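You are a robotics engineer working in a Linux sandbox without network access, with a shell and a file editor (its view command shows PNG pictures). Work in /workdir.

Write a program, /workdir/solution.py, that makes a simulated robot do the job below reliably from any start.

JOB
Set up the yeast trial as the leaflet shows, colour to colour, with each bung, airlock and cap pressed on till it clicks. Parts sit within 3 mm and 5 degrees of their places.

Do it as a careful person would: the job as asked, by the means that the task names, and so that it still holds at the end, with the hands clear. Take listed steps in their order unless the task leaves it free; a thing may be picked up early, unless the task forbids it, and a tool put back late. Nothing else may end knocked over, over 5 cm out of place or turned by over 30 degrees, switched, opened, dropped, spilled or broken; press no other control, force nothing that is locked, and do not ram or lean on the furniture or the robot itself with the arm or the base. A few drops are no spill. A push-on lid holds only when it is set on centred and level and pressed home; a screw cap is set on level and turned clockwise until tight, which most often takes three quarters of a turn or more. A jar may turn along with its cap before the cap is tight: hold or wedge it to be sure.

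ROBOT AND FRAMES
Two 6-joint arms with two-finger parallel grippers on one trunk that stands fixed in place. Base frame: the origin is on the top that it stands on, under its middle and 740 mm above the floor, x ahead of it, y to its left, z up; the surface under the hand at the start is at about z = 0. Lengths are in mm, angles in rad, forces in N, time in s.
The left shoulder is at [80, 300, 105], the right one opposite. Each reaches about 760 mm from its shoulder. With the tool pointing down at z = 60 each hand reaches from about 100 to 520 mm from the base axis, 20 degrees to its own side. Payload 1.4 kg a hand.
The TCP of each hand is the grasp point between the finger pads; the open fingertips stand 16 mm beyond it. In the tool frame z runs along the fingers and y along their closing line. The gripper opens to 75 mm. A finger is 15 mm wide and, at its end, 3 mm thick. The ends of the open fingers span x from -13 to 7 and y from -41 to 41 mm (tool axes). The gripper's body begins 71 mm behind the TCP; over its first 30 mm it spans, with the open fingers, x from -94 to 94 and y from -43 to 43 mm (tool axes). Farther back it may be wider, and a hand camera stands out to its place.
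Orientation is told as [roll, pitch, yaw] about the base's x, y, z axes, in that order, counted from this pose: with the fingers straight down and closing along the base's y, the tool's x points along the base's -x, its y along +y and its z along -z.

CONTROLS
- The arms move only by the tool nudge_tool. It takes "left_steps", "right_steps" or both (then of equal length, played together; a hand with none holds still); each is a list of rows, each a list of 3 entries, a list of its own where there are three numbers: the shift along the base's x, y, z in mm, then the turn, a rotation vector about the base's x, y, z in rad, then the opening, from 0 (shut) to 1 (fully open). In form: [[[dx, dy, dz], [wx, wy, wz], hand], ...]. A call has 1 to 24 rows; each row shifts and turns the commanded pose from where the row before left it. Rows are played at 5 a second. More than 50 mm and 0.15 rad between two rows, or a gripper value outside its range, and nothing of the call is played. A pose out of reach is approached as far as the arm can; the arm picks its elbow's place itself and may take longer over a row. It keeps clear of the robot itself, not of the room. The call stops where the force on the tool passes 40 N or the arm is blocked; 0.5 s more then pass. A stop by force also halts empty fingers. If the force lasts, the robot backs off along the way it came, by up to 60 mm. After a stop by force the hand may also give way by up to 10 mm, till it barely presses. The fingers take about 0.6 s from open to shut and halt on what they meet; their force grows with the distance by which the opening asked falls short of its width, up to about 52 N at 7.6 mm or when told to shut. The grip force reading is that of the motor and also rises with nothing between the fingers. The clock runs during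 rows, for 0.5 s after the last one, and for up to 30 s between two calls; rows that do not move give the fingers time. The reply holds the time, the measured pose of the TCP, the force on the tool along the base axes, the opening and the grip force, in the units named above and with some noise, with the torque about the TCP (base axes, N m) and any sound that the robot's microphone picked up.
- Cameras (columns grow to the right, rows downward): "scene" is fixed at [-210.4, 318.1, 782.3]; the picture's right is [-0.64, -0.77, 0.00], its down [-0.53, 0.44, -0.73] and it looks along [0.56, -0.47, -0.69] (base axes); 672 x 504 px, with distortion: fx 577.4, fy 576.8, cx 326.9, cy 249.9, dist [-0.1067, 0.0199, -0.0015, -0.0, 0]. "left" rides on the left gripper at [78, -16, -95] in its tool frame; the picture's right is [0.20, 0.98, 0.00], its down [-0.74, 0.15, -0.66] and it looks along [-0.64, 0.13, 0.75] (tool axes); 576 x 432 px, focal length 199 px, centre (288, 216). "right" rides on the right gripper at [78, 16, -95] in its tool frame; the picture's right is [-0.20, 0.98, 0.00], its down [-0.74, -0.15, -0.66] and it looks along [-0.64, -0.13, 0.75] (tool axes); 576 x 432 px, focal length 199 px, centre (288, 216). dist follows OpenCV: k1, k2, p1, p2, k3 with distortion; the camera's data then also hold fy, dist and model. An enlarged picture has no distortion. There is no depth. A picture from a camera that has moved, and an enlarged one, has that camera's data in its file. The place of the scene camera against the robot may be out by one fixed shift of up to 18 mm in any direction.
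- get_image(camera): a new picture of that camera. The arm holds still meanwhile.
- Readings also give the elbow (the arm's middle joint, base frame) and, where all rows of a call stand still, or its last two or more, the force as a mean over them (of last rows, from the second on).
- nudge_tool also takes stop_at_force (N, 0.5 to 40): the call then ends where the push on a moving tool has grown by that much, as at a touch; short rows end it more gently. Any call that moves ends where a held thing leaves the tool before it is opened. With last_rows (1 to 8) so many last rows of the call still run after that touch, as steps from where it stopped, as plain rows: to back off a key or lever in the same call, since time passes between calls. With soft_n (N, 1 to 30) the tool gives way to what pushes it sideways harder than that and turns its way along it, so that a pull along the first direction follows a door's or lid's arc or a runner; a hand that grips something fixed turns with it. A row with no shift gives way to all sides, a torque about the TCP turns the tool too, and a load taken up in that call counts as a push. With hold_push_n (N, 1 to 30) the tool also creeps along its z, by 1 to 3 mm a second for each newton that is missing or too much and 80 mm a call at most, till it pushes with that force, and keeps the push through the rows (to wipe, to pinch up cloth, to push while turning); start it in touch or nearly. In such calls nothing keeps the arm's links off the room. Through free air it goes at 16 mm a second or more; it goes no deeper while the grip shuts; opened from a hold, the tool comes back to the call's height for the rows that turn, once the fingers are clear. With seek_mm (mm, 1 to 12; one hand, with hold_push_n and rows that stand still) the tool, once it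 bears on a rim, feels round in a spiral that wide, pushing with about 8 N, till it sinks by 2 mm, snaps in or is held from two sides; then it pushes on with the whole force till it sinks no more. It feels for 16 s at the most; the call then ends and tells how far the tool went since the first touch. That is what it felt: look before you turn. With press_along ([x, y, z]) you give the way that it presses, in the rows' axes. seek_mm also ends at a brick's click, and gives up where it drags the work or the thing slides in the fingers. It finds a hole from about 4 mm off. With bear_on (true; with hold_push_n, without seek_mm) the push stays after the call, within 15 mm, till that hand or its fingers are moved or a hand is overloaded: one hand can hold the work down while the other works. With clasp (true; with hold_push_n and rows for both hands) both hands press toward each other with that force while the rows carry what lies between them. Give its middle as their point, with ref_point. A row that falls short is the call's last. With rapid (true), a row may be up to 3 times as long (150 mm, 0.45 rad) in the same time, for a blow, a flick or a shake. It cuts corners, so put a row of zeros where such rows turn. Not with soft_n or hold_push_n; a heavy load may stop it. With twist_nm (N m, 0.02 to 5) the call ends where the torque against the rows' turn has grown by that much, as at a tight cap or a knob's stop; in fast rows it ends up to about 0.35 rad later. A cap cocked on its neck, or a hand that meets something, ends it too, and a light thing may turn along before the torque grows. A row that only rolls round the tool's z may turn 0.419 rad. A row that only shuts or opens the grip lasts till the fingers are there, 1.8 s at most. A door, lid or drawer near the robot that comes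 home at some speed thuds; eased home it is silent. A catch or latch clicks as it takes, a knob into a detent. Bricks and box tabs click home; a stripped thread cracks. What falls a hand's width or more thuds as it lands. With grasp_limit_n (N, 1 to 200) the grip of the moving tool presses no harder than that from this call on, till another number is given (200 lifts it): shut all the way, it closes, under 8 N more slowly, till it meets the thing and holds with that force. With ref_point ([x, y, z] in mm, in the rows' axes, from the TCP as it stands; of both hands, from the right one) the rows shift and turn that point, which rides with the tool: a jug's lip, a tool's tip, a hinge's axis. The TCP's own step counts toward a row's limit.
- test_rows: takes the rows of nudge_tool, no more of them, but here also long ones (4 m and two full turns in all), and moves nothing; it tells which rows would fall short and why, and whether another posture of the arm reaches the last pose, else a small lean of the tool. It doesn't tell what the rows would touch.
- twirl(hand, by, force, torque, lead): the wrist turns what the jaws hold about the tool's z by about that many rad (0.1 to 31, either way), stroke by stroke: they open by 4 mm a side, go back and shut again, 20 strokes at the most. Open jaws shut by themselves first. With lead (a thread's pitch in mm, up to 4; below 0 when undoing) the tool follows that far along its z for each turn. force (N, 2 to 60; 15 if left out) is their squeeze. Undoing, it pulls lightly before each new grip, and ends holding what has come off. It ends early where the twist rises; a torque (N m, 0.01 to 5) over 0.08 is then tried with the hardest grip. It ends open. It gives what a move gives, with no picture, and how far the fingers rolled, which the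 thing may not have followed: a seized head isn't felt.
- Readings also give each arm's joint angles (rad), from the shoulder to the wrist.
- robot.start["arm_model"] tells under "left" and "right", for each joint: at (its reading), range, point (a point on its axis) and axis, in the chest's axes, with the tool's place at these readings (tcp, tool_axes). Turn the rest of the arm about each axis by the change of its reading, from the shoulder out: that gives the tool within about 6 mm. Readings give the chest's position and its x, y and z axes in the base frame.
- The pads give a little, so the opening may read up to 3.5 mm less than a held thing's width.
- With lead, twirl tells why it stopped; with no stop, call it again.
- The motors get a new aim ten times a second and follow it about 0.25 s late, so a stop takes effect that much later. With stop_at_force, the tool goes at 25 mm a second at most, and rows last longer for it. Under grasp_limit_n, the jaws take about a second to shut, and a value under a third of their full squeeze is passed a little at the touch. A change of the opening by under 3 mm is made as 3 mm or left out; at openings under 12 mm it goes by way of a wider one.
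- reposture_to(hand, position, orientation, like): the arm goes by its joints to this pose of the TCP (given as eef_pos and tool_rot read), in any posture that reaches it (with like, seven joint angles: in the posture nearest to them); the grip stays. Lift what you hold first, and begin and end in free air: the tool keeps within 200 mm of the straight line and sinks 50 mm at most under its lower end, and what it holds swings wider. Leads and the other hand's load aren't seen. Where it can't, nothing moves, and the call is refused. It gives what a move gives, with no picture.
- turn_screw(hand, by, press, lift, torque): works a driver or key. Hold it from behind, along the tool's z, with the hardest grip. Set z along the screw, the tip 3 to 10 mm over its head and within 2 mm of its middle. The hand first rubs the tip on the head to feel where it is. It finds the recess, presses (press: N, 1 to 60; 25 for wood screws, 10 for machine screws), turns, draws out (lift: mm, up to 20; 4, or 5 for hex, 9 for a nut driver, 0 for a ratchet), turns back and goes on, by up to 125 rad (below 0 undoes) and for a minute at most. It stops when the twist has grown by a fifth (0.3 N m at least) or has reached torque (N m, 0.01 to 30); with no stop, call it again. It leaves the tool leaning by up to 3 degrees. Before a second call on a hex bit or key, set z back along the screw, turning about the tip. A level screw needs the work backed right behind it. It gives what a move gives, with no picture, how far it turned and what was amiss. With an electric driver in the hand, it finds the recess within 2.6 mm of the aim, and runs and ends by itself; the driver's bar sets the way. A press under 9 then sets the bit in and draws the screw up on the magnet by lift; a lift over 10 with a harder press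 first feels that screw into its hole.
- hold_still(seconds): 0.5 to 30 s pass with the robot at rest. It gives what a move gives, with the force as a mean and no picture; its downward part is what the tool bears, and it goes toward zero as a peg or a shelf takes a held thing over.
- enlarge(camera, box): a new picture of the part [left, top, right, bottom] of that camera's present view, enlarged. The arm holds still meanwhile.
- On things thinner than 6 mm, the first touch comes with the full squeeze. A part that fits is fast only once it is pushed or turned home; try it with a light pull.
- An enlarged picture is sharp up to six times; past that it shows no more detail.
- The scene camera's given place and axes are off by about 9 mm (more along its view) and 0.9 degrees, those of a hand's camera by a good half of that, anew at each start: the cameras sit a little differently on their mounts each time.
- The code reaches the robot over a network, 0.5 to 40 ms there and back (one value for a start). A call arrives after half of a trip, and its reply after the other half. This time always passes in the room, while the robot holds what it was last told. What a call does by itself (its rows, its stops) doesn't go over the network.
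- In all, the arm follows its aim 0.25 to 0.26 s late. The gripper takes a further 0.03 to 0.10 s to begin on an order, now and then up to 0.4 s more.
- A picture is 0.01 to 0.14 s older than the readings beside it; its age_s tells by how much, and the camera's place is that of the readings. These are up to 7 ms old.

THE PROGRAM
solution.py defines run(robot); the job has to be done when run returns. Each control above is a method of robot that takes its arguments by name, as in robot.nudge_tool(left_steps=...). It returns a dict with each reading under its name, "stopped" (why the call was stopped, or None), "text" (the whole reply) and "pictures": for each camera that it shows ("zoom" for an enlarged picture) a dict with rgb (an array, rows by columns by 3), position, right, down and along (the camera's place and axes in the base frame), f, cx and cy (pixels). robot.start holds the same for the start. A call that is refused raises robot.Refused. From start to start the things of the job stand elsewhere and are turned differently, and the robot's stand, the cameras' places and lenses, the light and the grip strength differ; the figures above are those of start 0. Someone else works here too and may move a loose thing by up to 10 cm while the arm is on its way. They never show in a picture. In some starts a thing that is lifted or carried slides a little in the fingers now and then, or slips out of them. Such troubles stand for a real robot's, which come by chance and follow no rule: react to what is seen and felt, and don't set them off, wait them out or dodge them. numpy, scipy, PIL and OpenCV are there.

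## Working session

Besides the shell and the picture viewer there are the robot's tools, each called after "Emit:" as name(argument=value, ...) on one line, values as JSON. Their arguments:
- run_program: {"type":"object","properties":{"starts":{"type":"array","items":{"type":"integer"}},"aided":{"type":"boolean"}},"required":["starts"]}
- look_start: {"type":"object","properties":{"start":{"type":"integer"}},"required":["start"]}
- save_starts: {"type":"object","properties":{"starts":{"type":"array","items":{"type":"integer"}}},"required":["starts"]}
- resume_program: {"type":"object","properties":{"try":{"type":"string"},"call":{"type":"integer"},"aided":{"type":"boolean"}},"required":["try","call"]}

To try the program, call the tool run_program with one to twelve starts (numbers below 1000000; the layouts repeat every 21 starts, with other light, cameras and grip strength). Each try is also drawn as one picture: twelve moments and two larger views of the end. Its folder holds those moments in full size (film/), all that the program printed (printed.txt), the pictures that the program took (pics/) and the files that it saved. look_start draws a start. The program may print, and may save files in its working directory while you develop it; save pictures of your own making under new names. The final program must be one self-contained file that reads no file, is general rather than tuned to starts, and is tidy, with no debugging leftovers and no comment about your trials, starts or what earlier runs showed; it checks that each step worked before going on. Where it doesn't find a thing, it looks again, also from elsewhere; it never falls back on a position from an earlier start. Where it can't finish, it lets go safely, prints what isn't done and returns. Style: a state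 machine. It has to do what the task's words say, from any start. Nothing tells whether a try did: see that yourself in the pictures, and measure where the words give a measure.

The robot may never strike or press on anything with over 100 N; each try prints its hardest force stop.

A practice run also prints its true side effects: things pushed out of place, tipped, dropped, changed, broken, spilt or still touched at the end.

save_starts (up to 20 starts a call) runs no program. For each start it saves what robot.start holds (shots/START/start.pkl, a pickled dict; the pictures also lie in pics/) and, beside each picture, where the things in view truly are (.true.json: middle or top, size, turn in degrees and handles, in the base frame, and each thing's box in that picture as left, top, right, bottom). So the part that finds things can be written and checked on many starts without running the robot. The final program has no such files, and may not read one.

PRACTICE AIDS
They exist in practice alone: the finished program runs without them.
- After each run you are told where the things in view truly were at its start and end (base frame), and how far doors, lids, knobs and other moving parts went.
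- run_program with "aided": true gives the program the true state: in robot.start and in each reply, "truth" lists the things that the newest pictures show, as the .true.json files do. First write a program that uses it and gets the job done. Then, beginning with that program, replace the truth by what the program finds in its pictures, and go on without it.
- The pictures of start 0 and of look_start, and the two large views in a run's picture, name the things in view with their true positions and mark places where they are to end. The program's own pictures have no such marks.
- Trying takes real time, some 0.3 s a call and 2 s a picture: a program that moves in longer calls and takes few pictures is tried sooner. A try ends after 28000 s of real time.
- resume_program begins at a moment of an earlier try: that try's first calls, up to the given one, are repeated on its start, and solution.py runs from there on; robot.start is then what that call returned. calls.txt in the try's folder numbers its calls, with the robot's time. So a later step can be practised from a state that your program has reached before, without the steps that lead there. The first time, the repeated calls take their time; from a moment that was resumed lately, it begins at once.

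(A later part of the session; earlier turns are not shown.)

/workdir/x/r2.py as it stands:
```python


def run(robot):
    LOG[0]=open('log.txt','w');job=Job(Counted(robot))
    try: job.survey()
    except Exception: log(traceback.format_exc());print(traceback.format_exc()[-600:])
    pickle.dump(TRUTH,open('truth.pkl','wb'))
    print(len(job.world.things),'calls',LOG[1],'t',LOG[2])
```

Emit:
run_program(starts=[3150,3167,3158,3165,3164,3170,3163,3161,3159,3168,3152,3166])

```text
start 3150: the program ran to its end; ended at 1187 s after 983 calls; force stops 0; side effects: none; picture: runs/046_start3150/film.png
truly, at the start (base frame, mm): red trial bottle middle [459.0, -103.0, 64.0], turned -155.0 degrees; yellow trial bottle middle [185.0, -106.0, 64.0], turned 137.0 degrees; blue trial bottle middle [488.0, 103.0, 64.0], turned 128.0 degrees; red bung middle [247.0, 100.0, 14.0], turned 168.0 degrees; red airlock middle [212.0, -272.0, 17.0], turned -2.0 degrees; red dust cap middle [480.0, -287.0, 8.0], turned -167.0 degrees; yellow bung middle [656.0, 113.0, 14.0], turned -74.0 degrees; yellow airlock middle [251.0, -398.0, 17.0], turned -98.0 degrees; yellow dust cap middle [516.0, -564.0, 8.0], turned 90.0 degrees; blue bung middle [485.0, 15.0, 14.0], turned -36.0 degrees; blue airlock middle [125.0, -527.0, 17.0], turned -154.0 degrees; airlock stand middle [450.0, -490.0, 14.0], turned -90.0 degrees; leaflet middle [657.0, -184.0, 133.0], turned -84.0 degrees
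truly, at the end (base frame, mm): red trial bottle middle [370.0, -104.0, 72.0], turned 168.0 degrees; yellow trial bottle middle [371.0, -199.0, 72.0], turned 25.0 degrees; blue trial bottle middle [370.0, -294.0, 72.0], turned 71.0 degrees; red bung middle [370.0, -104.0, 136.0], turned 78.0 degrees; red airlock middle [370.0, -104.0, 170.0], turned -158.0 degrees; red dust cap middle [370.0, -104.0, 211.0], turned 145.0 degrees; yellow bung middle [371.0, -199.0, 136.0], turned -155.0 degrees; yellow airlock middle [371.0, -199.0, 170.0], turned 158.0 degrees; yellow dust cap middle [371.0, -199.0, 211.0], turned 131.0 degrees; blue bung middle [370.0, -294.0, 136.0], turned -109.0 degrees; blue airlock middle [370.0, -294.0, 170.0], turned 54.0 degrees; blue dust cap middle [370.0, -294.0, 211.0], turned -98.0 degrees
APPROACH: the blue airlock is not where it was
The yeast trial is set up.
home 12 snaps 9 troubles 1 calls 983 t 1187.0

start 3167: the program ran to its end; ended at 994 s after 811 calls; force stops 0; side effects: none; picture: runs/046_start3167/film.png
truly, at the start (base frame, mm): red trial bottle middle [131.0, -61.0, 64.0], turned 109.0 degrees; yellow trial bottle middle [579.0, 97.0, 64.0], turned 177.0 degrees; blue trial bottle middle [368.0, 166.0, 64.0], turned -6.0 degrees; red bung middle [232.0, 38.0, 14.0], turned 144.0 degrees; red airlock middle [280.0, -604.0, 17.0], turned -176.0 degrees; red dust cap middle [383.0, -652.0, 8.0], turned -35.0 degrees; yellow bung middle [367.0, 36.0, 14.0], turned -126.0 degrees; yellow airlock middle [253.0, -433.0, 17.0], turned -41.0 degrees; yellow dust cap middle [153.0, -538.0, 8.0], turned -28.0 degrees; blue bung middle [79.0, 133.0, 14.0], turned 152.0 degrees; blue airlock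 middle [435.0, -264.0, 17.0], turned 62.0 degrees; blue dust cap middle [197.0, -175.0, 8.0], turned -37.0 degrees; airlock stand middle [400.0, -490.0, 14.0], turned -90.0 degrees; leaflet middle [629.0, -173.0, 133.0], turned -89.0 degrees
truly, at the end (base frame, mm): red trial bottle middle [319.0, -106.0, 72.0], turned 68.0 degrees; yellow trial bottle middle [321.0, -199.0, 72.0], turned 153.0 degrees; blue trial bottle middle [322.0, -293.0, 72.0], turned -166.0 degrees; red bung middle [319.0, -106.0, 136.0], turned 68.0 degrees; red airlock middle [319.0, -106.0, 170.0], turned -180.0 degrees; red dust cap middle [319.0, -106.0, 211.0], turned 44.0 degrees; yellow bung middle [321.0, -199.0, 136.0], turned 153.0 degrees; yellow airlock middle [321.0, -198.0, 170.0], turned 142.0 degrees; yellow dust cap middle [320.0, -198.0, 211.0], turned -59.0 degrees; blue bung middle [322.0, -293.0, 136.0], turned -76.0 degrees; blue airlock middle [322.0, -293.0, 170.0], turned -124.0 degrees; blue dust cap middle [322.0, -293.0, 211.0], turned 2.0 degrees; airlock stand middle [400.0, -490.0, 14.0], turned -90.0 degrees
CARRY: the right arm was stopped on its way
The yeast trial is set up.
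home 12 snaps 9 troubles 1 calls 811 t 994.4

start 3158: the program ran to its end; ended at 1293 s after 1017 calls; force stops 0; side effects: none; picture: runs/046_start3158/film.png
truly, at the start (base frame, mm): red trial bottle middle [164.0, 26.0, 64.0], turned -115.0 degrees; yellow trial bottle middle [-3.0, 165.0, 64.0], turned -108.0 degrees; blue trial bottle middle [357.0, -39.0, 64.0], turned 169.0 degrees; red bung middle [80.0, -75.0, 14.0], turned -41.0 degrees; red airlock middle [498.0, 200.0, 17.0], turned 139.0 degrees; red dust cap middle [755.0, 243.0, 8.0], turned -24.0 degrees; yellow bung middle [250.0, -140.0, 14.0], turned 160.0 degrees; yellow airlock middle [716.0, -58.0, 17.0], turned 124.0 degrees; yellow dust cap middle [473.0, -41.0, 8.0], turned -65.0 degrees; blue bung middle [333.0, 226.0, 14.0], turned 130.0 degrees; blue airlock middle [415.0, -131.0, 17.0], turned -22.0 degrees; blue dust cap middle [572.0, -34.0, 8.0], turned -148.0 degrees; leaflet middle [403.0, 374.0, 133.0], turned 1.0 degrees; airlock stand middle [690.0, 150.0, 14.0], turned 0.0 degrees
truly, at the end (base frame, mm): red trial bottle middle [305.0, 69.0, 72.0], turned -172.0 degrees; yellow trial bottle middle [401.0, 70.0, 72.0], turned 143.0 degrees; blue trial bottle middle [494.0, 71.0, 72.0], turned 162.0 degrees; red bung middle [305.0, 69.0, 136.0], turned -172.0 degrees; red airlock middle [305.0, 69.0, 170.0], turned 173.0 degrees; red dust cap middle [305.0, 70.0, 211.0], turned 19.0 degrees; yellow bung middle [401.0, 70.0, 136.0], turned 143.0 degrees; yellow airlock middle [401.0, 69.0, 170.0], turned -87.0 degrees; yellow dust cap middle [401.0, 69.0, 211.0], turned -79.0 degrees; blue bung middle [494.0, 71.0, 136.0], turned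 -18.0 degrees; blue airlock middle [494.0, 71.0, 170.0], turned 88.0 degrees; blue dust cap middle [494.0, 71.0, 211.0], turned -165.0 degrees; leaflet middle [403.0, 374.0, 133.0], turned 1.0 degrees
CARRY: the red cap cannot be put there the way it is held
APPROACH: the yellow airlock is not where it was
CARRY: the blue cap cannot be put there the way it is held
The yeast trial is set up.
home 12 snaps 9 troubles 3 calls 1017 t 1292.7

start 3165: the program ran to its end; ended at 1209 s after 1014 calls; force stops 0; side effects: none; picture: runs/046_start3165/film.png
truly, at the start (base frame, mm): red trial bottle middle [382.0, 121.0, 64.0], turned 53.0 degrees; yellow trial bottle middle [499.0, 16.0, 64.0], turned -35.0 degrees; blue trial bottle middle [90.0, 95.0, 64.0], turned -171.0 degrees; red bung middle [485.0, -84.0, 14.0], turned 169.0 degrees; red airlock middle [286.0, -535.0, 17.0], turned -96.0 degrees; red dust cap middle [522.0, -316.0, 8.0], turned -24.0 degrees; yellow bung middle [250.0, 108.0, 14.0], turned -163.0 degrees; yellow airlock middle [315.0, -423.0, 17.0], turned 96.0 degrees; yellow dust cap middle [170.0, -329.0, 8.0], turned -2.0 degrees; blue bung middle [241.0, 3.0, 14.0], turned -45.0 degrees; blue airlock middle [522.0, -439.0, 17.0], turned 101.0 degrees; blue dust cap middle [510.0, -230.0, 8.0], turned 176.0 degrees; airlock stand middle [450.0, -490.0, 14.0], turned -90.0 degrees
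truly, at the end (base frame, mm): red trial bottle middle [368.0, -106.0, 72.0], turned 15.0 degrees; yellow trial bottle middle [369.0, -201.0, 72.0], turned -93.0 degrees; blue trial bottle middle [371.0, -294.0, 72.0], turned 2.0 degrees; red bung middle [368.0, -106.0, 136.0], turned 105.0 degrees; red airlock middle [368.0, -106.0, 170.0], turned -170.0 degrees; red dust cap middle [368.0, -106.0, 211.0], turned -9.0 degrees; yellow bung middle [369.0, -201.0, 136.0], turned 87.0 degrees; yellow airlock middle [369.0, -201.0, 170.0], turned 159.0 degrees; yellow dust cap middle [369.0, -201.0, 211.0], turned 136.0 degrees; blue bung middle [371.0, -294.0, 136.0], turned 92.0 degrees; blue airlock middle [371.0, -294.0, 170.0], turned -147.0 degrees; blue dust cap middle [371.0, -294.0, 211.0], turned 132.0 degrees; airlock stand middle [450.0, -490.0, 14.0], turned -90.0 degrees
LIFT: the blue bottle did not come away
LIFT: the yellow bottle did not come away
The yeast trial is set up.
home 12 snaps 9 troubles 2 calls 1014 t 1208.7

start 3164: the program ran to its end; ended at 1446 s after 1144 calls; force stops 2, the hardest at 42 N; side effects: al cap red on the floor; picture: runs/046_start3164/film.png
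truly, at the start (base frame, mm): red trial bottle middle [296.0, -161.0, 64.0], turned 119.0 degrees; yellow trial bottle middle [655.0, 77.0, 64.0], turned 174.0 degrees; blue trial bottle middle [534.0, 64.0, 64.0], turned 16.0 degrees; red bung middle [249.0, 87.0, 14.0], turned -175.0 degrees; red airlock middle [517.0, -496.0, 17.0], turned 91.0 degrees; red dust cap middle [383.0, -691.0, 8.0], turned -47.0 degrees; yellow bung middle [368.0, 51.0, 14.0], turned -174.0 degrees; yellow airlock middle [203.0, -571.0, 17.0], turned 147.0 degrees; blue bung middle [391.0, 172.0, 14.0], turned 131.0 degrees; blue airlock middle [228.0, -286.0, 17.0], turned 118.0 degrees; blue dust cap middle [492.0, -248.0, 8.0], turned 13.0 degrees; airlock stand middle [450.0, -490.0, 14.0], turned -90.0 degrees; leaflet middle [657.0, -204.0, 133.0], turned -85.0 degrees
truly, at the end (base frame, mm): red trial bottle middle [370.0, -105.0, 72.0], turned 78.0 degrees; yellow trial bottle middle [370.0, -200.0, 72.0], turned -171.0 degrees; blue trial bottle middle [371.0, -295.0, 72.0], turned -173.0 degrees; red bung middle [370.0, -105.0, 136.0], turned 78.0 degrees; red airlock middle [370.0, -105.0, 170.0], turned 169.0 degrees; yellow bung middle [370.0, -200.0, 136.0], turned 99.0 degrees; yellow airlock middle [370.0, -200.0, 170.0], turned 158.0 degrees; yellow dust cap middle [370.0, -200.0, 211.0], turned -130.0 degrees; blue bung middle [371.0, -295.0, 136.0], turned -83.0 degrees; blue airlock middle [371.0, -294.0, 170.0], turned -142.0 degrees; blue dust cap middle [371.0, -294.0, 211.0], turned -43.0 degrees; airlock stand middle [450.0, -490.0, 14.0], turned -90.0 degrees
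CARRY: the right arm was stopped on its way
Not in place: red cap
home 11 snaps 8 troubles 1 calls 1144 t 1445.8

start 3170: the program ran to its end; ended at 935 s after 762 calls; force stops 0; side effects: none; picture: runs/046_start3170/film.png
truly, at the start (base frame, mm): red trial bottle middle [612.0, 179.0, 64.0], turned -135.0 degrees; yellow trial bottle middle [250.0, -8.0, 64.0], turned -110.0 degrees; blue trial bottle middle [478.0, 144.0, 64.0], turned -134.0 degrees; red bung middle [238.0, 344.0, 14.0], turned -70.0 degrees; red airlock middle [290.0, -248.0, 17.0], turned -78.0 degrees; red dust cap middle [521.0, -376.0, 8.0], turned -92.0 degrees; yellow bung middle [497.0, -106.0, 14.0], turned 65.0 degrees; yellow airlock middle [201.0, -302.0, 17.0], turned -29.0 degrees; yellow dust cap middle [200.0, -92.0, 8.0], turned 168.0 degrees; blue bung middle [251.0, 95.0, 14.0], turned -96.0 degrees; blue airlock middle [329.0, -380.0, 17.0], turned 46.0 degrees; airlock stand middle [450.0, -390.0, 14.0], turned -90.0 degrees; leaflet middle [660.0, -119.0, 133.0], turned -92.0 degrees
truly, at the end (base frame, mm): red trial bottle middle [371.0, -6.0, 72.0], turned 172.0 degrees; yellow trial bottle middle [369.0, -99.0, 72.0], turned 173.0 degrees; blue trial bottle middle [369.0, -194.0, 72.0], turned -178.0 degrees; red bung middle [371.0, -6.0, 136.0], turned -98.0 degrees; red airlock middle [371.0, -6.0, 170.0], turned -170.0 degrees; red dust cap middle [371.0, -6.0, 211.0], turned -57.0 degrees; yellow bung middle [369.0, -99.0, 136.0], turned -7.0 degrees; yellow airlock middle [369.0, -99.0, 170.0], turned 142.0 degrees; yellow dust cap middle [369.0, -98.0, 211.0], turned 83.0 degrees; blue bung middle [369.0, -194.0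, 136.0], turned -178.0 degrees; blue airlock middle [370.0, -194.0, 170.0], turned 164.0 degrees; blue dust cap middle [370.0, -194.0, 211.0], turned 19.0 degrees
APPROACH: the yellow cap is not where it was
The yeast trial is set up.
home 12 snaps 9 troubles 1 calls 762 t 935.5

start 3163: the program ran to its end; ended at 1079 s after 867 calls; force stops 0; side effects: none; picture: runs/046_start3163/film.png
truly, at the start (base frame, mm): red trial bottle middle [274.0, 360.0, 64.0], turned 97.0 degrees; yellow trial bottle middle [60.0, 112.0, 64.0], turned -94.0 degrees; blue trial bottle middle [366.0, 48.0, 64.0], turned 70.0 degrees; red bung middle [192.0, -11.0, 14.0], turned -117.0 degrees; red airlock middle [738.0, -345.0, 17.0], turned 165.0 degrees; red dust cap middle [615.0, -350.0, 8.0], turned -160.0 degrees; yellow bung middle [331.0, -168.0, 14.0], turned 4.0 degrees; yellow airlock middle [453.0, -354.0, 17.0], turned 179.0 degrees; yellow dust cap middle [389.0, -283.0, 8.0], turned -166.0 degrees; blue bung middle [376.0, 253.0, 14.0], turned -95.0 degrees; blue airlock middle [493.0, -54.0, 17.0], turned 131.0 degrees; blue dust cap middle [258.0, -263.0, 8.0], turned 22.0 degrees; airlock stand middle [665.0, -240.0, 14.0], turned -45.0 degrees; leaflet middle [650.0, 28.0, 133.0], turned -53.0 degrees
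truly, at the end (base frame, mm): red trial bottle middle [337.0, -25.0, 72.0], turned 13.0 degrees; yellow trial bottle middle [404.0, -90.0, 72.0], turned -152.0 degrees; blue trial bottle middle [469.0, -159.0, 72.0], turned 78.0 degrees; red bung middle [337.0, -25.0, 136.0], turned -167.0 degrees; red airlock middle [337.0, -25.0, 170.0], turned 167.0 degrees; red dust cap middle [337.0, -24.0, 211.0], turned -105.0 degrees; yellow bung middle [404.0, -90.0, 136.0], turned -62.0 degrees; yellow airlock middle [404.0, -90.0, 170.0], turned -110.0 degrees; yellow dust cap middle [403.0, -90.0, 211.0], turned -89.0 degrees; blue bung middle [469.0, -159.0, 136.0], turned 168.0 degrees; blue airlock middle [469.0, -159.0, 170.0], turned -128.0 degrees; blue dust cap middle [468.0, -159.0, 211.0], turned 107.0 degrees
LIFT: the blue cap did not come away
RECOVER: the blue cap is not between the fingers
The yeast trial is set up.
home 12 snaps 9 troubles 2 calls 867 t 1079.2

start 3161: the program ran to its end; ended at 1111 s after 871 calls; force stops 0; side effects: none; picture: runs/046_start3161/film.png
truly, at the start (base frame, mm): red trial bottle middle [411.0, 103.0, 64.0], turned -49.0 degrees; yellow trial bottle middle [214.0, -253.0, 64.0], turned -119.0 degrees; blue trial bottle middle [276.0, 204.0, 64.0], turned 60.0 degrees; red bung middle [136.0, 6.0, 14.0], turned -28.0 degrees; red airlock middle [491.0, -28.0, 17.0], turned 167.0 degrees; red dust cap middle [285.0, -198.0, 8.0], turned 100.0 degrees; yellow bung middle [388.0, -290.0, 14.0], turned -139.0 degrees; yellow airlock middle [563.0, -135.0, 17.0], turned 111.0 degrees; yellow dust cap middle [607.0, -67.0, 8.0], turned -158.0 degrees; blue bung middle [194.0, 138.0, 14.0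], turned 139.0 degrees; blue airlock middle [757.0, -342.0, 17.0], turned -155.0 degrees; blue dust cap middle [605.0, -311.0, 8.0], turned 84.0 degrees; airlock stand middle [665.0, -240.0, 14.0], turned -45.0 degrees; leaflet middle [618.0, 123.0, 133.0], turned -45.0 degrees
truly, at the end (base frame, mm): red trial bottle middle [335.0, -24.0, 72.0], turned -127.0 degrees; yellow trial bottle middle [402.0, -91.0, 72.0], turned -69.0 degrees; blue trial bottle middle [470.0, -158.0, 72.0], turned -118.0 degrees; red bung middle [335.0, -24.0, 136.0], turned -127.0 degrees; red airlock middle [335.0, -24.0, 170.0], turned -168.0 degrees; red dust cap middle [335.0, -24.0, 211.0], turned 55.0 degrees; yellow bung middle [402.0, -91.0, 136.0], turned -159.0 degrees; yellow airlock middle [402.0, -91.0, 170.0], turned -63.0 degrees; yellow dust cap middle [402.0, -91.0, 211.0], turned -158.0 degrees; blue bung middle [470.0, -158.0, 136.0], turned -28.0 degrees; blue airlock middle [470.0, -158.0, 170.0], turned 143.0 degrees; blue dust cap middle [470.0, -158.0, 211.0], turned 117.0 degrees
CARRY: the blue airlock cannot be put there the way it is held
The yeast trial is set up.
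home 12 snaps 9 troubles 1 calls 871 t 1110.9

start 3159: the program ran to its end; ended at 1013 s after 825 calls; force stops 0; side effects: none; picture: runs/046_start3159/film.png
truly, at the start (base frame, mm): red trial bottle middle [381.0, -60.0, 64.0], turned 131.0 degrees; yellow trial bottle middle [182.0, 54.0, 64.0], turned 79.0 degrees; blue trial bottle middle [286.0, 25.0, 64.0], turned -83.0 degrees; red bung middle [312.0, 190.0, 14.0], turned 150.0 degrees; red airlock middle [469.0, -102.0, 17.0], turned 123.0 degrees; red dust cap middle [366.0, -349.0, 8.0], turned 132.0 degrees; yellow bung middle [62.0, 93.0, 14.0], turned 122.0 degrees; yellow airlock middle [282.0, -446.0, 17.0], turned 62.0 degrees; yellow dust cap middle [270.0, -269.0, 8.0], turned 25.0 degrees; blue bung middle [225.0, -174.0, 14.0], turned 109.0 degrees; blue airlock middle [442.0, -161.0, 17.0], turned -24.0 degrees; blue dust cap middle [561.0, -507.0, 8.0], turned -105.0 degrees; airlock stand middle [594.0, -311.0, 14.0], turned -45.0 degrees; leaflet middle [550.0, 27.0, 133.0], turned -48.0 degrees
truly, at the end (base frame, mm): red trial bottle middle [266.0, -95.0, 72.0], turned 44.0 degrees; yellow trial bottle middle [333.0, -162.0, 72.0], turned -18.0 degrees; blue trial bottle middle [398.0, -229.0, 72.0], turned -179.0 degrees; red bung middle [266.0, -95.0, 136.0], turned 134.0 degrees; red airlock middle [266.0, -95.0, 170.0], turned -175.0 degrees; red dust cap middle [266.0, -94.0, 211.0], turned -134.0 degrees; yellow bung middle [333.0, -162.0, 136.0], turned 162.0 degrees; yellow airlock middle [333.0, -162.0, 170.0], turned -114.0 degrees; yellow dust cap middle [333.0, -162.0, 211.0], turned -22.0 degrees; blue bung middle [398.0, -229.0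, 136.0], turned 1.0 degrees; blue airlock middle [398.0, -229.0, 170.0], turned -137.0 degrees; blue dust cap middle [398.0, -229.0, 211.0], turned -74.0 degrees
APPROACH: the red bung is not where it was
The yeast trial is set up.
home 12 snaps 9 troubles 1 calls 825 t 1013.5

start 3168: the program ran to its end; ended at 1080 s after 844 calls; force stops 0; side effects: none; picture: runs/046_start3168/film.png
truly, at the start (base frame, mm): red trial bottle middle [127.0, -14.0, 64.0], turned -71.0 degrees; yellow trial bottle middle [476.0, -152.0, 64.0], turned 176.0 degrees; blue trial bottle middle [143.0, -203.0, 64.0], turned 121.0 degrees; red bung middle [213.0, 74.0, 14.0], turned 80.0 degrees; red airlock middle [345.0, -417.0, 17.0], turned -128.0 degrees; red dust cap middle [156.0, -597.0, 8.0], turned -176.0 degrees; yellow bung middle [226.0, -192.0, 14.0], turned 17.0 degrees; yellow airlock middle [375.0, -283.0, 40.0], turned 16.0 degrees; yellow dust cap middle [238.0, -600.0, 8.0], turned 96.0 degrees; blue bung middle [594.0, -4.0, 14.0], turned 172.0 degrees; blue airlock middle [401.0, -637.0, 17.0], turned -16.0 degrees; blue dust cap middle [258.0, -342.0, 8.0], turned -62.0 degrees; leaflet middle [623.0, -280.0, 133.0], turned -90.0 degrees; airlock stand middle [450.0, -490.0, 14.0], turned -90.0 degrees
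truly, at the end (base frame, mm): red trial bottle middle [370.0, -105.0, 72.0], turned -168.0 degrees; yellow trial bottle middle [369.0, -199.0, 72.0], turned 93.0 degrees; blue trial bottle middle [371.0, -295.0, 72.0], turned 153.0 degrees; red bung middle [370.0, -105.0, 136.0], turned 12.0 degrees; red airlock middle [370.0, -105.0, 170.0], turned 159.0 degrees; red dust cap middle [370.0, -105.0, 211.0], turned -123.0 degrees; yellow bung middle [369.0, -199.0, 136.0], turned 3.0 degrees; yellow airlock middle [369.0, -199.0, 170.0], turned 28.0 degrees; yellow dust cap middle [369.0, -199.0, 211.0], turned 120.0 degrees; blue bung middle [371.0, -295.0, 136.0], turned 63.0 degrees; blue airlock middle [371.0, -295.0, 170.0], turned -129.0 degrees; blue dust cap middle [371.0, -295.0, 211.0], turned -110.0 degrees
The yeast trial is set up.
home 12 snaps 9 troubles 0 calls 844 t 1080.0

start 3152: the program ran to its end; ended at 1134 s after 921 calls; force stops 0; side effects: none; picture: runs/046_start3152/film.png
truly, at the start (base frame, mm): red trial bottle middle [456.0, -10.0, 64.0], turned -45.0 degrees; yellow trial bottle middle [250.0, -185.0, 64.0], turned 119.0 degrees; blue trial bottle middle [214.0, -46.0, 64.0], turned 63.0 degrees; red bung middle [326.0, 342.0, 14.0], turned -154.0 degrees; red airlock middle [196.0, -400.0, 17.0], turned -99.0 degrees; yellow bung middle [151.0, 36.0, 14.0], turned 180.0 degrees; yellow airlock middle [517.0, -249.0, 17.0], turned -86.0 degrees; yellow dust cap middle [341.0, -312.0, 8.0], turned 80.0 degrees; blue bung middle [456.0, 152.0, 14.0], turned -135.0 degrees; blue airlock middle [489.0, -135.0, 17.0], turned 29.0 degrees; blue dust cap middle [317.0, -436.0, 8.0], turned 72.0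 degrees; airlock stand middle [450.0, -390.0, 14.0], turned -90.0 degrees; leaflet middle [676.0, -121.0, 133.0], turned -90.0 degrees
truly, at the end (base frame, mm): red trial bottle middle [370.0, -5.0, 72.0], turned -107.0 degrees; yellow trial bottle middle [369.0, -99.0, 72.0], turned 85.0 degrees; blue trial bottle middle [370.0, -195.0, 72.0], turned 12.0 degrees; red bung middle [370.0, -5.0, 136.0], turned 163.0 degrees; red airlock middle [370.0, -5.0, 170.0], turned 171.0 degrees; red dust cap middle [370.0, -5.0, 211.0], turned -128.0 degrees; yellow bung middle [369.0, -99.0, 136.0], turned 85.0 degrees; yellow airlock middle [369.0, -99.0, 170.0], turned -177.0 degrees; yellow dust cap middle [369.0, -99.0, 211.0], turned 34.0 degrees; blue bung middle [370.0, -195.0, 136.0], turned -168.0 degrees; blue airlock middle [370.0, -195.0, 170.0], turned -173.0 degrees; blue dust cap middle [370.0, -195.0, 211.0], turned 48.0 degrees
CARRY: the blue airlock cannot be put there the way it is held
CARRY: the blue airlock cannot be put there the way it is held
APPROACH: the yellow airlock is not where it was
The yeast trial is set up.
home 12 snaps 9 troubles 3 calls 921 t 1133.5

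start 3166: the program ran to its end; ended at 1035 s after 823 calls; force stops 1, the hardest at 40 N; side effects: none; picture: runs/046_start3166/film.png
truly, at the start (base frame, mm): red trial bottle middle [342.0, 35.0, 64.0], turned 129.0 degrees; yellow trial bottle middle [495.0, -104.0, 64.0], turned -126.0 degrees; blue trial bottle middle [399.0, 141.0, 64.0], turned -30.0 degrees; red bung middle [231.0, -128.0, 14.0], turned -173.0 degrees; red airlock middle [511.0, -320.0, 17.0], turned 72.0 degrees; red dust cap middle [317.0, -533.0, 8.0], turned 109.0 degrees; yellow bung middle [214.0, 76.0, 14.0], turned -39.0 degrees; yellow airlock middle [487.0, -196.0, 17.0], turned -9.0 degrees; yellow dust cap middle [590.0, -504.0, 8.0], turned 94.0 degrees; blue bung middle [531.0, 21.0, 14.0], turned -149.0 degrees; blue airlock middle [531.0, -478.0, 17.0], turned 88.0 degrees; blue dust cap middle [302.0, -207.0, 8.0], turned 63.0 degrees; airlock stand middle [450.0, -490.0, 14.0], turned -90.0 degrees; leaflet middle [674.0, -200.0, 133.0], turned -90.0 degrees
truly, at the end (base frame, mm): red trial bottle middle [369.0, -104.0, 72.0], turned 98.0 degrees; yellow trial bottle middle [371.0, -199.0, 72.0], turned -123.0 degrees; red bung middle [369.0, -104.0, 136.0], turned 98.0 degrees; red airlock middle [369.0, -104.0, 170.0], turned 169.0 degrees; red dust cap middle [369.0, -104.0, 211.0], turned -131.0 degrees; yellow bung middle [371.0, -199.0, 136.0], turned -123.0 degrees; yellow airlock middle [371.0, -199.0, 170.0], turned -118.0 degrees; yellow dust cap middle [371.0, -199.0, 211.0], turned 129.0 degrees; blue bung middle [371.0, -294.0, 136.0], turned 116.0 degrees; blue airlock middle [371.0, -294.0, 170.0], turned -152.0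 degrees; blue dust cap middle [371.0, -294.0, 211.0], turned 87.0 degrees; airlock stand middle [450.0, -490.0, 14.0], turned -90.0 degrees
CARRY: the yellow airlock cannot be put there the way it is held
APPROACH: the blue bung is not where it was
APPROACH: the right arm was stopped on its way
The yeast trial is set up.
home 12 snaps 9 troubles 3 calls 823 t 1034.6
```

```bash
cd /workdir; for s in 3164 3166 3167 3165 3163; do echo == $s; grep -n -E "STOP|TROUBLE|BARRED|SOUND.*(thud|crack)" runs/046_start$s/log.txt | cut -c1-230; done
```

```text
== 3164
240:[488 624s] STOP stopped in row 1 (right hand): the force on the tool passed its limit at 40 N (the readings are from after the stop); the commanded pose is now the measured one ['stops so far', 'stopped in row 1 (right hand)']
267:[525 657s] STOP stopped in row 1 (right hand): the force on the tool passed its limit at 42 N (the readings are from after the stop); the commanded pose is now the measured one ['stops so far', 'stopped in row 1 (right hand)']
410:[730 885s] SOUND heard: thud, thud
411:[730 892s] STOP stopped in row 22 (right hand): the held thing left the tool; the commanded pose is now the measured one ['heard', 'stops so far', 'stopped in row 22 (right hand)']
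412:[730 892s] TROUBLE the right arm was stopped on its way
== 3166
51:[192 328s] TROUBLE the yellow airlock cannot be put there the way it is held
218:[431 588s] TROUBLE the blue bung is not where it was
223:[464 635s] STOP stopped in row 11 (right hand): the arm was blocked; the commanded pose is now the measured one ['stops so far', 'stopped in row 11 (right hand)']
230:[466 639s] STOP stopped in row 2 (right hand): the force on the tool passed its limit at 40 N (the readings are from after the stop); the commanded pose is now the measured one ['stops so far', 'stopped in row 2 (right hand)']
231:[466 639s] TROUBLE the right arm was stopped on its way
== 3167
412:[698 862s] STOP stopped in row 16 (right hand): the held thing left the tool; the commanded pose is now the measured one ['stopped in row 16 (right hand)']
413:[698 862s] TROUBLE the right arm was stopped on its way
== 3165
87:[270 398s] STOP stopped in row 5 (right hand): the held thing left the tool; the commanded pose is now the measured one ['stopped in row 5 (right hand)']
88:[270 398s] TROUBLE the blue bottle did not come away
105:[311 454s] STOP stopped in row 5 (right hand): the held thing left the tool; the commanded pose is now the measured one ['stopped in row 5 (right hand)']
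106:[311 454s] TROUBLE the yellow bottle did not come away
== 3163
465:[794 994s] STOP stopped in row 5 (right hand): the held thing left the tool; the commanded pose is now the measured one ['stopped in row 5 (right hand)']
466:[794 994s] TROUBLE the blue cap did not come away
468:[796 996s] TROUBLE the blue cap is not between the fingers
```

View /workdir/runs/046_start3164/film.png

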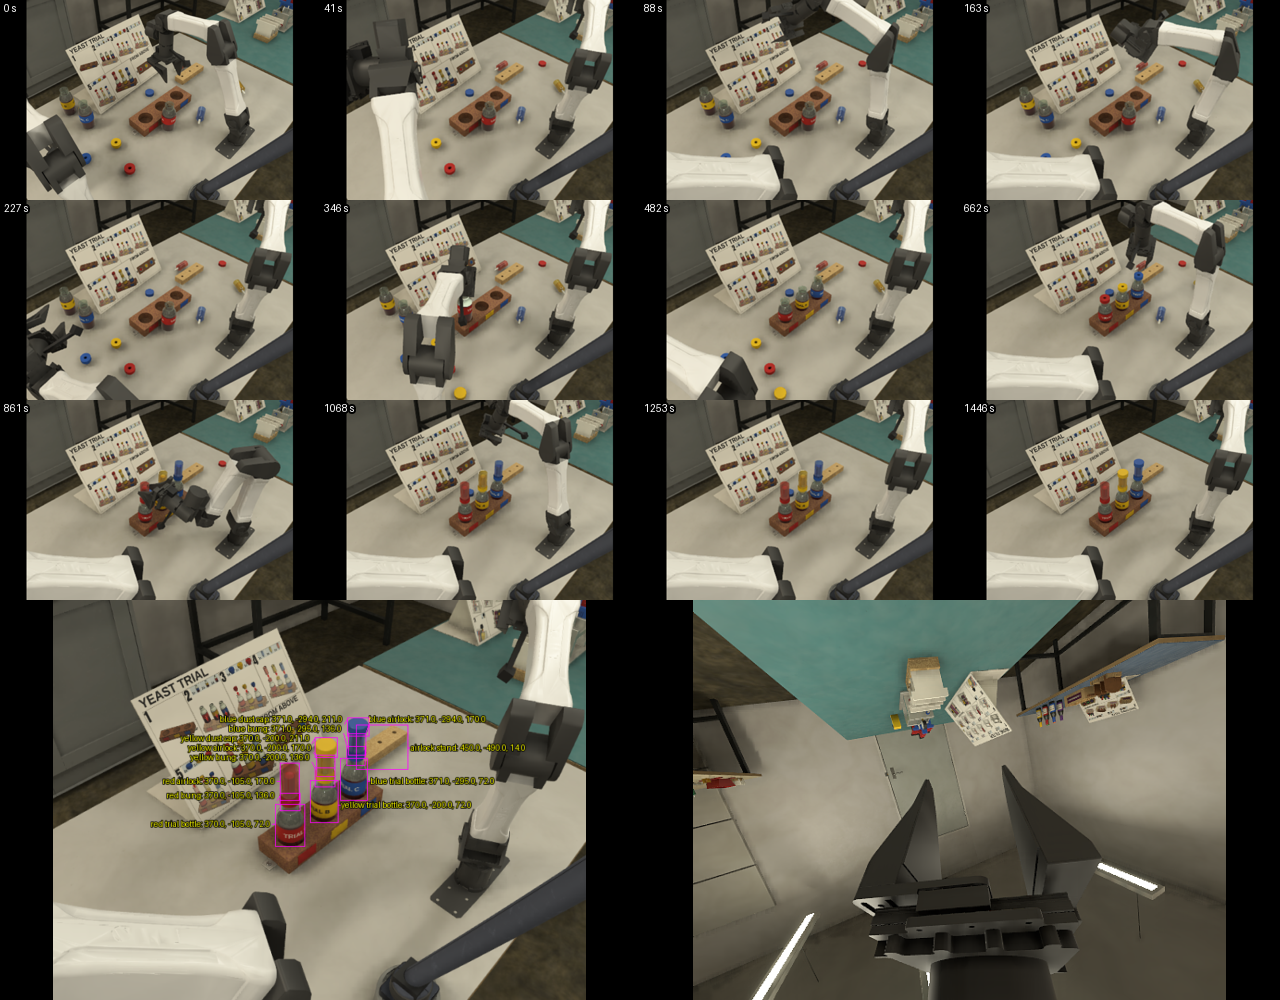

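```bash
cd /workdir; sed -n 395,425p runs/046_start3164/log.txt | cut -c1-230; echo; sed -n 228,270p runs/046_start3164/log.txt | cut -c1-200
```

```text
[711 863s] CHECK red airlock
[712 863s]    measure red airlock 0.63 0.95 0.5 [ 368.1 -103.5  172.3] lean 0.5 d [-0.3  1.   1.8] 
[712 863s]    check [-0.1  1.1  1.8] 1.84 True True
[712 863s] CHOOSE red airlock
[712 863s]    move red cap right seat 3.46 0 w 41 h 20.89 tilt 30.0 [-51.4  34.5  -5.5  27.9   1.2  -6.9] [ 367.9 -103.7]
[712 863s] APPROACH red cap
[719 876s]    measure red cap 0.78 1.0 1.0 [ 382.6 -689.2    6.5] lean 0.5 d [ 0.7  0.9 -1.6] 
[722 878s]    measure red cap 0.75 1.0 1.0 [ 383.3 -691.2    7.1] lean 0.5 d [ 0.8 -2.   0.6] 
[722 878s] GRIP red cap
[724 880s]    settle [-0.2  1.  -0.5] [0.  0.7 0.4] 0 [-0.2  1.  -0.5  0.   0.7  0.4]
[725 883s]    grip 40.3 7.5 [ 0.6 -0.3  1.3]
[725 883s] LIFT red cap
[728 885s]    measure red cap 0.71 1.0 1.0 [ 373.4 -682.1   57.2] lean 0.4 d [-1.8  0.6  0.5] 
[728 885s] CARRY red cap
[728 885s]    stance 2.62 [ 32.    2.1  -8.3  61.9   5.2 -10.9]
[730 885s] SOUND heard: thud, thud
[730 892s] STOP stopped in row 22 (right hand): the held thing left the tool; the commanded pose is now the measured one ['heard', 'stops so far', 'stopped in row 22 (right hand)']
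[730 892s] TROUBLE the right arm was stopped on its way
[730 892s] RECOVER red cap
[730 892s] LET_GO red cap
[733 894s] CHOOSE red cap
[733 894s] SEARCH red cap
[746 912s] red True []
[746 912s] red False []
[765 942s] red True []
[765 942s] red False []
[845 1060s] red True []
[845 1060s] red False []
[845 1060s] CHOOSE red cap
[845 1060s] SEARCH red cap
[856 1078s] red True []

[474 611s] INSERT blue bung
[476 614s]    in 9 [ 0.2 -0.1 -0.7] [0.2 0.3 0.1] F [1.5 0.1 1.1] w 36.3  
[477 614s]    measure blue bung 0.93 1.0 0.63 [ 368.2 -294.9  145. ] lean 0.4 d [-0.5  0.   0.2] 
[477 614s] ENGAGE blue bung
[480 616s]    in 6 [ 0.3 -0.9  0. ] [0.2 0.2 0. ] F [0.3 0.1 1.1] w 35.7  
[480 616s] TWIST blue bung
[482 620s]    twist 14 off [5.  0.8 1.4] [-0.2 -0.9  1.2] F [-1.  -1.5 -1. ] w 35.7  
[484 621s]    twist 4 off [2.4 1.5 0.9] [ 0.6 -1.6 -2.4] F [2.7 1.6 2.4] w 34.6  
[484 621s] PRESS blue bung
[485 622s]    push 7.5 off [0.7 0.8 4.7] [ 0.1 -0.9  1.2] F [-2.5  1.6 19.7] w 34.6  
[486 622s]    push 15.0 off [-0.5  1.3  3.1] [-0.1 -0.3  1.3] F [-2.1  0.4 24.4] w 34.6  
[487 623s]    push 22.5 off [1.1 0.  5.6] [-0.2 -0.8  1.2] F [-5.9  0.4 32.5] w 34.9  
[488 624s] STOP stopped in row 1 (right hand): the force on the tool passed its limit at 40 N (the readings are from after the stop); the commanded pose is now the measured one ['stops so far', 'stopp
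[488 624s]    push 30.0 off [ 5.9 -1.7 14.8] [-0.6 -3.   0.9] F [-2.7  1.2 17.6] w 34.6  
[488 624s] RELEASE blue bung
[492 627s] CHECK blue bung
[493 627s]    measure blue bung 0.94 1.0 0.94 [ 365.8 -293.8  141.1] lean 7.2 d [-0.8  0.7  1.8] 
[494 627s]    measure blue bottle 0.64 0.58 0.72 [ 366.9 -293.7   72.8] lean 0.0 d [-1.4  1.   0.4] 
[494 627s]    check [0.9 0.  4.5] 4.46 False False
[494 627s] CHOOSE blue bung
[494 627s]    move blue bung right refit 0.0 0 w 38 h 31.85 tilt 10.0 [ 1.9 -0.9  6.9 64.6 -3.3  5.9] [ 366.9 -293.6]
[494 627s] APPROACH blue bung
[499 633s]    measure blue bung 0.93 1.0 1.0 [ 369.7 -292.9  141.8] lean 8.0 d [4.  1.  0.6] 
[502 635s]    measure blue bung 0.92 1.0 0.98 [ 369.2 -293.5  140.6] lean 7.9 d [-0.4 -0.7 -1.1] 
[502 635s] GRIP blue bung
[508 642s]    settle [-1.4 -1.3 -0.2] [-0.2  0.1 -0.3] 2 [-0.5 -0.4 -0.1 -0.2  0.3 -0.1]
[509 644s]    grip 34.9 12.5 [0.2 0.2 0.6]
[509 644s] LOOSEN blue bung
[512 645s]    measure blue bottle 0.67 0.46 0.72 [ 365.9 -293.4   82.3] lean 1.2 d [0.1 1.  4.5] 
[512 645s]    loosen 9.94 9.51 True  
[514 648s] ENGAGE blue bung
[517 649s]    in 6 [ 4.2 -0.1 -0.4] [-0.9 -8.  -0. ] F [2.1 0.9 0.9] w 34.4  
[517 649s] TWIST blue bung
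[519 652s]    twist 14 off [1.5 0.5 0.7] [ 2.4 -0.1  1. ] F [-2.5 -0.2  3.5] w 34.4  
[521 654s]    twist 4 off [-0.9  1.6  0.6] [ 0.1 -0.3 -3.1] F [0.2 2.6 9.5] w 34.4  
[521 654s] PRESS blue bung
[522 654s]    push 7.5 off [0.  0.6 3.9] [-0.2 -0.2  0.9] F [-1.4  1.3 23.9] w 34.4  
[523 655s]    push 15.0 off [ 0.8 -0.2  2.5] [-0.1 -0.3  0.8] F [-1.   1.  26.5] w 34.4  
[524 656s]    push 22.5 off [ 1.4 -0.   4.2] [-0.3 -0.9  1.3] F [-1.9  0.7 35.4] w 34.4  
[525 657s] STOP stopped in row 1 (right hand): the force on the tool passed its limit at 42 N (the readings are from after the stop); the commanded pose is now the measured one ['stops so far', 'stopp
[525 657s]    push 30.0 off [ 4.1 -0.8 11.4] [-0.6 -2.5  1.2] F [-0.3  0.6 18. ] w 34.4  
[525 657s] RELEASE blue bung
[529 660s] CHECK blue bung
```

```bash
cd /workdir && sed -n 208,245p runs/046_start3166/log.txt | cut -c1-230; cat tmp/c4.py
```

```text
[418 577s]    push 15.0 off [0.7 1.  2.3] [ 0.4 -0.5  0.9] F [-1.3 -0.4 21.8] w 36.0  
[418 577s] RELEASE red bung
[422 581s] CHECK red bung
[423 581s]    measure red bung 0.94 1.0 0.97 [ 357.4 -107.   134.2] lean 0.3 d [-2.4  2.6 -1.7] 
[423 581s]    check [-3.5 -0.4 -1.7] -1.68 True True
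[423 581s] CHOOSE red bung
[423 581s]    move blue bung right seat 3.81 0 w 38 h 30.66 tilt 30.0 [ 36.6  46.  -30.   37.1  -7.1  18.4] [ 356.1 -298.1]
[423 581s] APPROACH blue bung
[428 586s]    measure blue bung 0.95 1.0 1.0 [521.5  14.4   5.7] lean 1.0 d [-0.7 -1.2 -8.7] 
[431 588s]    measure blue bung 0.03 0.0 1.0 [524.   17.    6.8] lean 0.6 d [2.6 2.7 1.1] 
[431 588s] TROUBLE the blue bung is not where it was
[431 588s] RECOVER blue bung
[431 588s] LET_GO blue bung
[437 593s] CHOOSE blue bung
[437 593s] SEARCH blue bung
[464 635s] STOP stopped in row 11 (right hand): the arm was blocked; the commanded pose is now the measured one ['stops so far', 'stopped in row 11 (right hand)']
[464 635s] blue True [('bung', 505.0, -35.0, 24.0, 0.99)]
[464 635s] blue False [('bung', 505.0, -35.0, 24.0, 0.98)]
[464 635s]    found blue bung [505.1 -34.8  16.6] lean 0.0 
[464 635s] CHOOSE blue bung
[464 635s]    move blue bung right seat 4.7 0 w 38 h 30.28 tilt 20.0 [ 32.3  46.2 -33.   50.7  -6.7  26.9] [ 356.1 -298.1]
[464 635s] APPROACH blue bung
[466 639s] STOP stopped in row 2 (right hand): the force on the tool passed its limit at 40 N (the readings are from after the stop); the commanded pose is now the measured one ['stops so far', 'stopped in row 2 (right hand)']
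[466 639s] TROUBLE the right arm was stopped on its way
[466 639s] RECOVER blue bung
[466 639s] LET_GO blue bung
[468 639s] CHOOSE blue bung
[468 639s]    move blue bung right seat 4.69 0 w 38 h 31.4 tilt 20.0 [ 32.3  46.4 -33.6  51.1  -6.7  26.9] [ 356.1 -298.1]
[468 639s] APPROACH blue bung
[473 646s]    measure blue bung 0.94 1.0 1.0 [506.6 -35.5   8.9] lean 0.8 d [ 1.4 -0.7 -7.7] 
[476 648s]    measure blue bung 0.93 1.0 1.0 [507.2 -35.7   6.9] lean 0.8 d [ 0.6 -0.2 -2. ] 
[476 648s] GRIP blue bung
[478 650s]    settle [-0.1 -0.8  0.7] [-0.1 -0.  -0.4] 0 [-0.1 -0.8  0.7 -0.1 -0.  -0.4]
[479 652s]    grip 32.3 11.3 [0.8 0.8 0.6]
[479 652s] LIFT blue bung
[482 654s]    measure blue bung 0.68 1.0 0.69 [497.7 -37.3  59.5] lean 0.7 d [-0.4  0.5 -0.3] 
[482 654s] CARRY blue bung
[482 654s]    stance 4.09 [  2.5  -4.6  11.2  60.8 -11.2  39.3]
from r2 import *
d,a0,b0=sys.argv[1],int(sys.argv[2]),int(sys.argv[3])
W=load_world(f'runs/{d}/{sys.argv[4] if len(sys.argv)>4 else "state"}.pkl');T=pickle.load(open(f'runs/{d}/trace.pkl','rb'))
for t in T:
    if a0<=t['n']<=b0:
        a=W.arms[t['arm']=='right'];q=a.motor_angles(t['reading']);c,r=a.balls(q[None],t['w'])
        near=[(str(th),round(float(gaps(c,r,th.solids())[0]))) for th in W.things.values() if gaps(c,r,th.solids())[0]<20]
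        print(t['n'],t['arm'][0],round(t['t']),q/DEG,(a.motor_angles(t['aim'])-q)/DEG,a.tool(q)[:3,3].round(),t['f'].round(),near)
```

```bash
cd /workdir && ls runs/046_start3166 | tr '\n' ' '; ./py tmp/c4.py 046_start3166 431 473 state437 | cut -c1-220; sed -n 455,470p runs/046_start3166/calls.txt | cut -c1-250
```

```text
calls.txt film film.png fits log.txt pics printed.txt solution.py state.pkl state166.pkl state178.pkl state208.pkl state246.pkl state292.pkl state334.pkl state377.pkl state423.pkl state437.pkl state464.pkl state468.pkl state514.pkl state571.pkl state629.pkl state679.pkl state722.pkl state765.pkl state821.pkl trace.pkl 433 r 590 [ 37.2  42.3 -37.4  48.8  -7.6  19. ] [ 0.6  0.2 -1.4  1.5 -0.7  0.9] [501.   9.  91.] [ 1.  1. -1.] []
435 r 592 [ 37.6  42.2 -48.7  60.1  -8.   19.3] [ 0.4  1.1 -2.   2.  -0.5  0.9] [490.   6. 142.] [-4. -3. -2.] []
437 r 593 [ 38.1  43.4 -59.7  70.   -8.3  19.7] [ 0.5  0.9 -1.8  2.  -0.5  1. ] [476.   1. 178.] [-3. -2. -2.] []
439 r 599 [-52.3 -10.1 -19.6  59.4  -1.4   2.4] [-0.1 -0.7  0.5 -0.8  0.6 -0.4] [ 261. -562.  356.] [ 0. -1.  2.] []
441 r 600 [-62.6 -16.2 -15.1  58.1  -0.5   0.8] [-0.4 -1.   0.8 -0.8  0.5 -0.8] [ 201. -571.  363.] [ 1. -2.  2.] []
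443 l 605 [-15.6  -1.1  10.5  49.8 -15.9 -83.6] [-0.   0.   0.1 -0.4 -0.5 -0.6] [389. 113. 193.] [0. 0. 2.] []
446 l 610 [-20.8  -0.2   5.6  41.4 -16.4  54.1] [-0.1 -0.1 -0.1 -0.6 -0.4  1.2] [438. 137. 207.] [1. 0. 0.] []
448 l 611 [-21.1  -0.3   5.7  41.1 -16.4  58.5] [-0.  -0.  -0.3 -0.5 -0.4  0.8] [441. 136. 210.] [-2.  0. -1.] []
451 l 617 [  4.    0.6  49.5 -50.1 -56.9 -81.2] [-0.  -0.4  0.5 -1.3 -0.5 -1.3] [420. 160. 209.] [2. 0. 1.] []
453 l 618 [  6.2   0.7  53.5 -58.9 -60.7 -94.1] [-0.1 -0.5  0.3 -0.5 -0.3 -0.7] [403. 169. 215.] [ 0. -0.  0.] []
456 l 624 [ 63.  -16.8 -14.   56.1  -0.6  -0.5] [ 0.  -0.3 -0.4  1.2  0.6  0.5] [207. 587. 384.] [ 1. -0. -1.] []
458 r 628 [-25.    1.7   2.6  66.1  41.4 -12.6] [ 0.4 -0.6  0.7  0.1  0.9 -0.1] [ 369. -330.  193.] [ 0. -0. -0.] []
461 r 631 [ -0.9  -4.6 -19.4  58.9  56.1  81.6] [ 0.6 -0.8  0.6 -1.4  0.2  1.4] [ 368. -142.  422.] [ 1. -0. -1.] []
464 r 635 [  6.2  42.2 -63.6  61.1  18.1 107.6] [ 0.5 -0.8  2.   1.1 -1.2  0.8] [ 626. -150.  279.] [-3.  0. -2.] []
466 r 639 [  6.3  43.7 -63.1  63.2  17.8 106.2] [ 26.3   1.6  20.6  -1.9 -24.6 -79. ] [ 624. -149.  255.] [ 2. -1.  0.] []
468 r 639 [  6.1  42.9 -62.7  63.1  17.9 106.6] [-0.2  1.9 -4.7  4.   0.1 -0.6] [ 623. -152.  260.] [-23.  -2. -20.] []
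470 r 646 [ 32.8  46.  -41.1  59.8  -7.4  28.9] [-0.2 -0.4 -2.2  2.   0.6 -1.8] [494. -34.  70.] [2. 1. 2.] []
472 r 646 [ 32.4  45.2 -41.8  60.3  -6.7  27.3] [-0.2 -0.6 -2.8  3.5  1.7 -1.9] [496. -36.  80.] [ 1.  0. -1.] []
455 618.3 s test_rows
456 623.6 s nudge_tool
457 624.2 s test_rows
458 628.1 s nudge_tool
459 628.1 s get_image
460 628.2 s test_rows
461 631.3 s nudge_tool
462 631.3 s get_image
463 631.4 s test_rows
464 634.6 s nudge_tool
465 637.8 s test_rows
466 638.6 s nudge_tool
467 638.6 s test_rows
468 639.4 s nudge_tool
469 641.2 s test_rows
470 645.5 s nudge_tool
```

```bash
cd /workdir && ./py tmp/c4.py 046_start3164 722 734 state712 | cut -c1-220; sed -n 728,732p runs/046_start3164/calls.txt | cut -c1-1500
```

```text
724 r 880 [-51.7  34.3  -4.8  26.4   1.6  -6.4] [-0.4 -0.6  0.6 -1.1  1.6  0. ] [ 379. -689.   21.] [0. 1. 0.] [('red cap', 10)]
725 r 883 [-51.6  34.4  -4.4  25.7   1.5  -6.3] [-0.5 -0.6  0.2 -0.3  1.7 -0. ] [ 380. -689.   19.] [ 1. -0.  1.] [('red cap', -1)]
727 r 885 [-51.7  28.9  -7.2  33.6   1.5  -6.3] [-0.5 -0.7 -0.7  1.4  1.7 -0.1] [ 372. -680.   68.] [ 1.  0. -2.] []
730 r 892 [-29.3  27.4 -23.7  32.7  19.3  37.5] [ 6.6 -3.4  1.3  3.8 -1.4 -5.4] [ 579. -495.  214.] [-0. -1.  0.] []
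731 r 893 [-29.4  27.3 -23.8  32.7  19.3  37.5] [ 0.   0.   0.1 -0.  -0.   0.1] [ 579. -495.  215.] [-1.  1. -1.] []
733 r 894 [-30.5  25.6 -32.5  42.5  20.1  36.8] [-0.1 -0.   0.1  1.2  0.7 -0.6] [ 560. -495.  265.] [-2.  3. -2.] []
728 884.7 s enlarge
729 885.7 s test_rows
730 891.5 s nudge_tool
731 892.6 s nudge_tool
732 892.6 s test_rows
```

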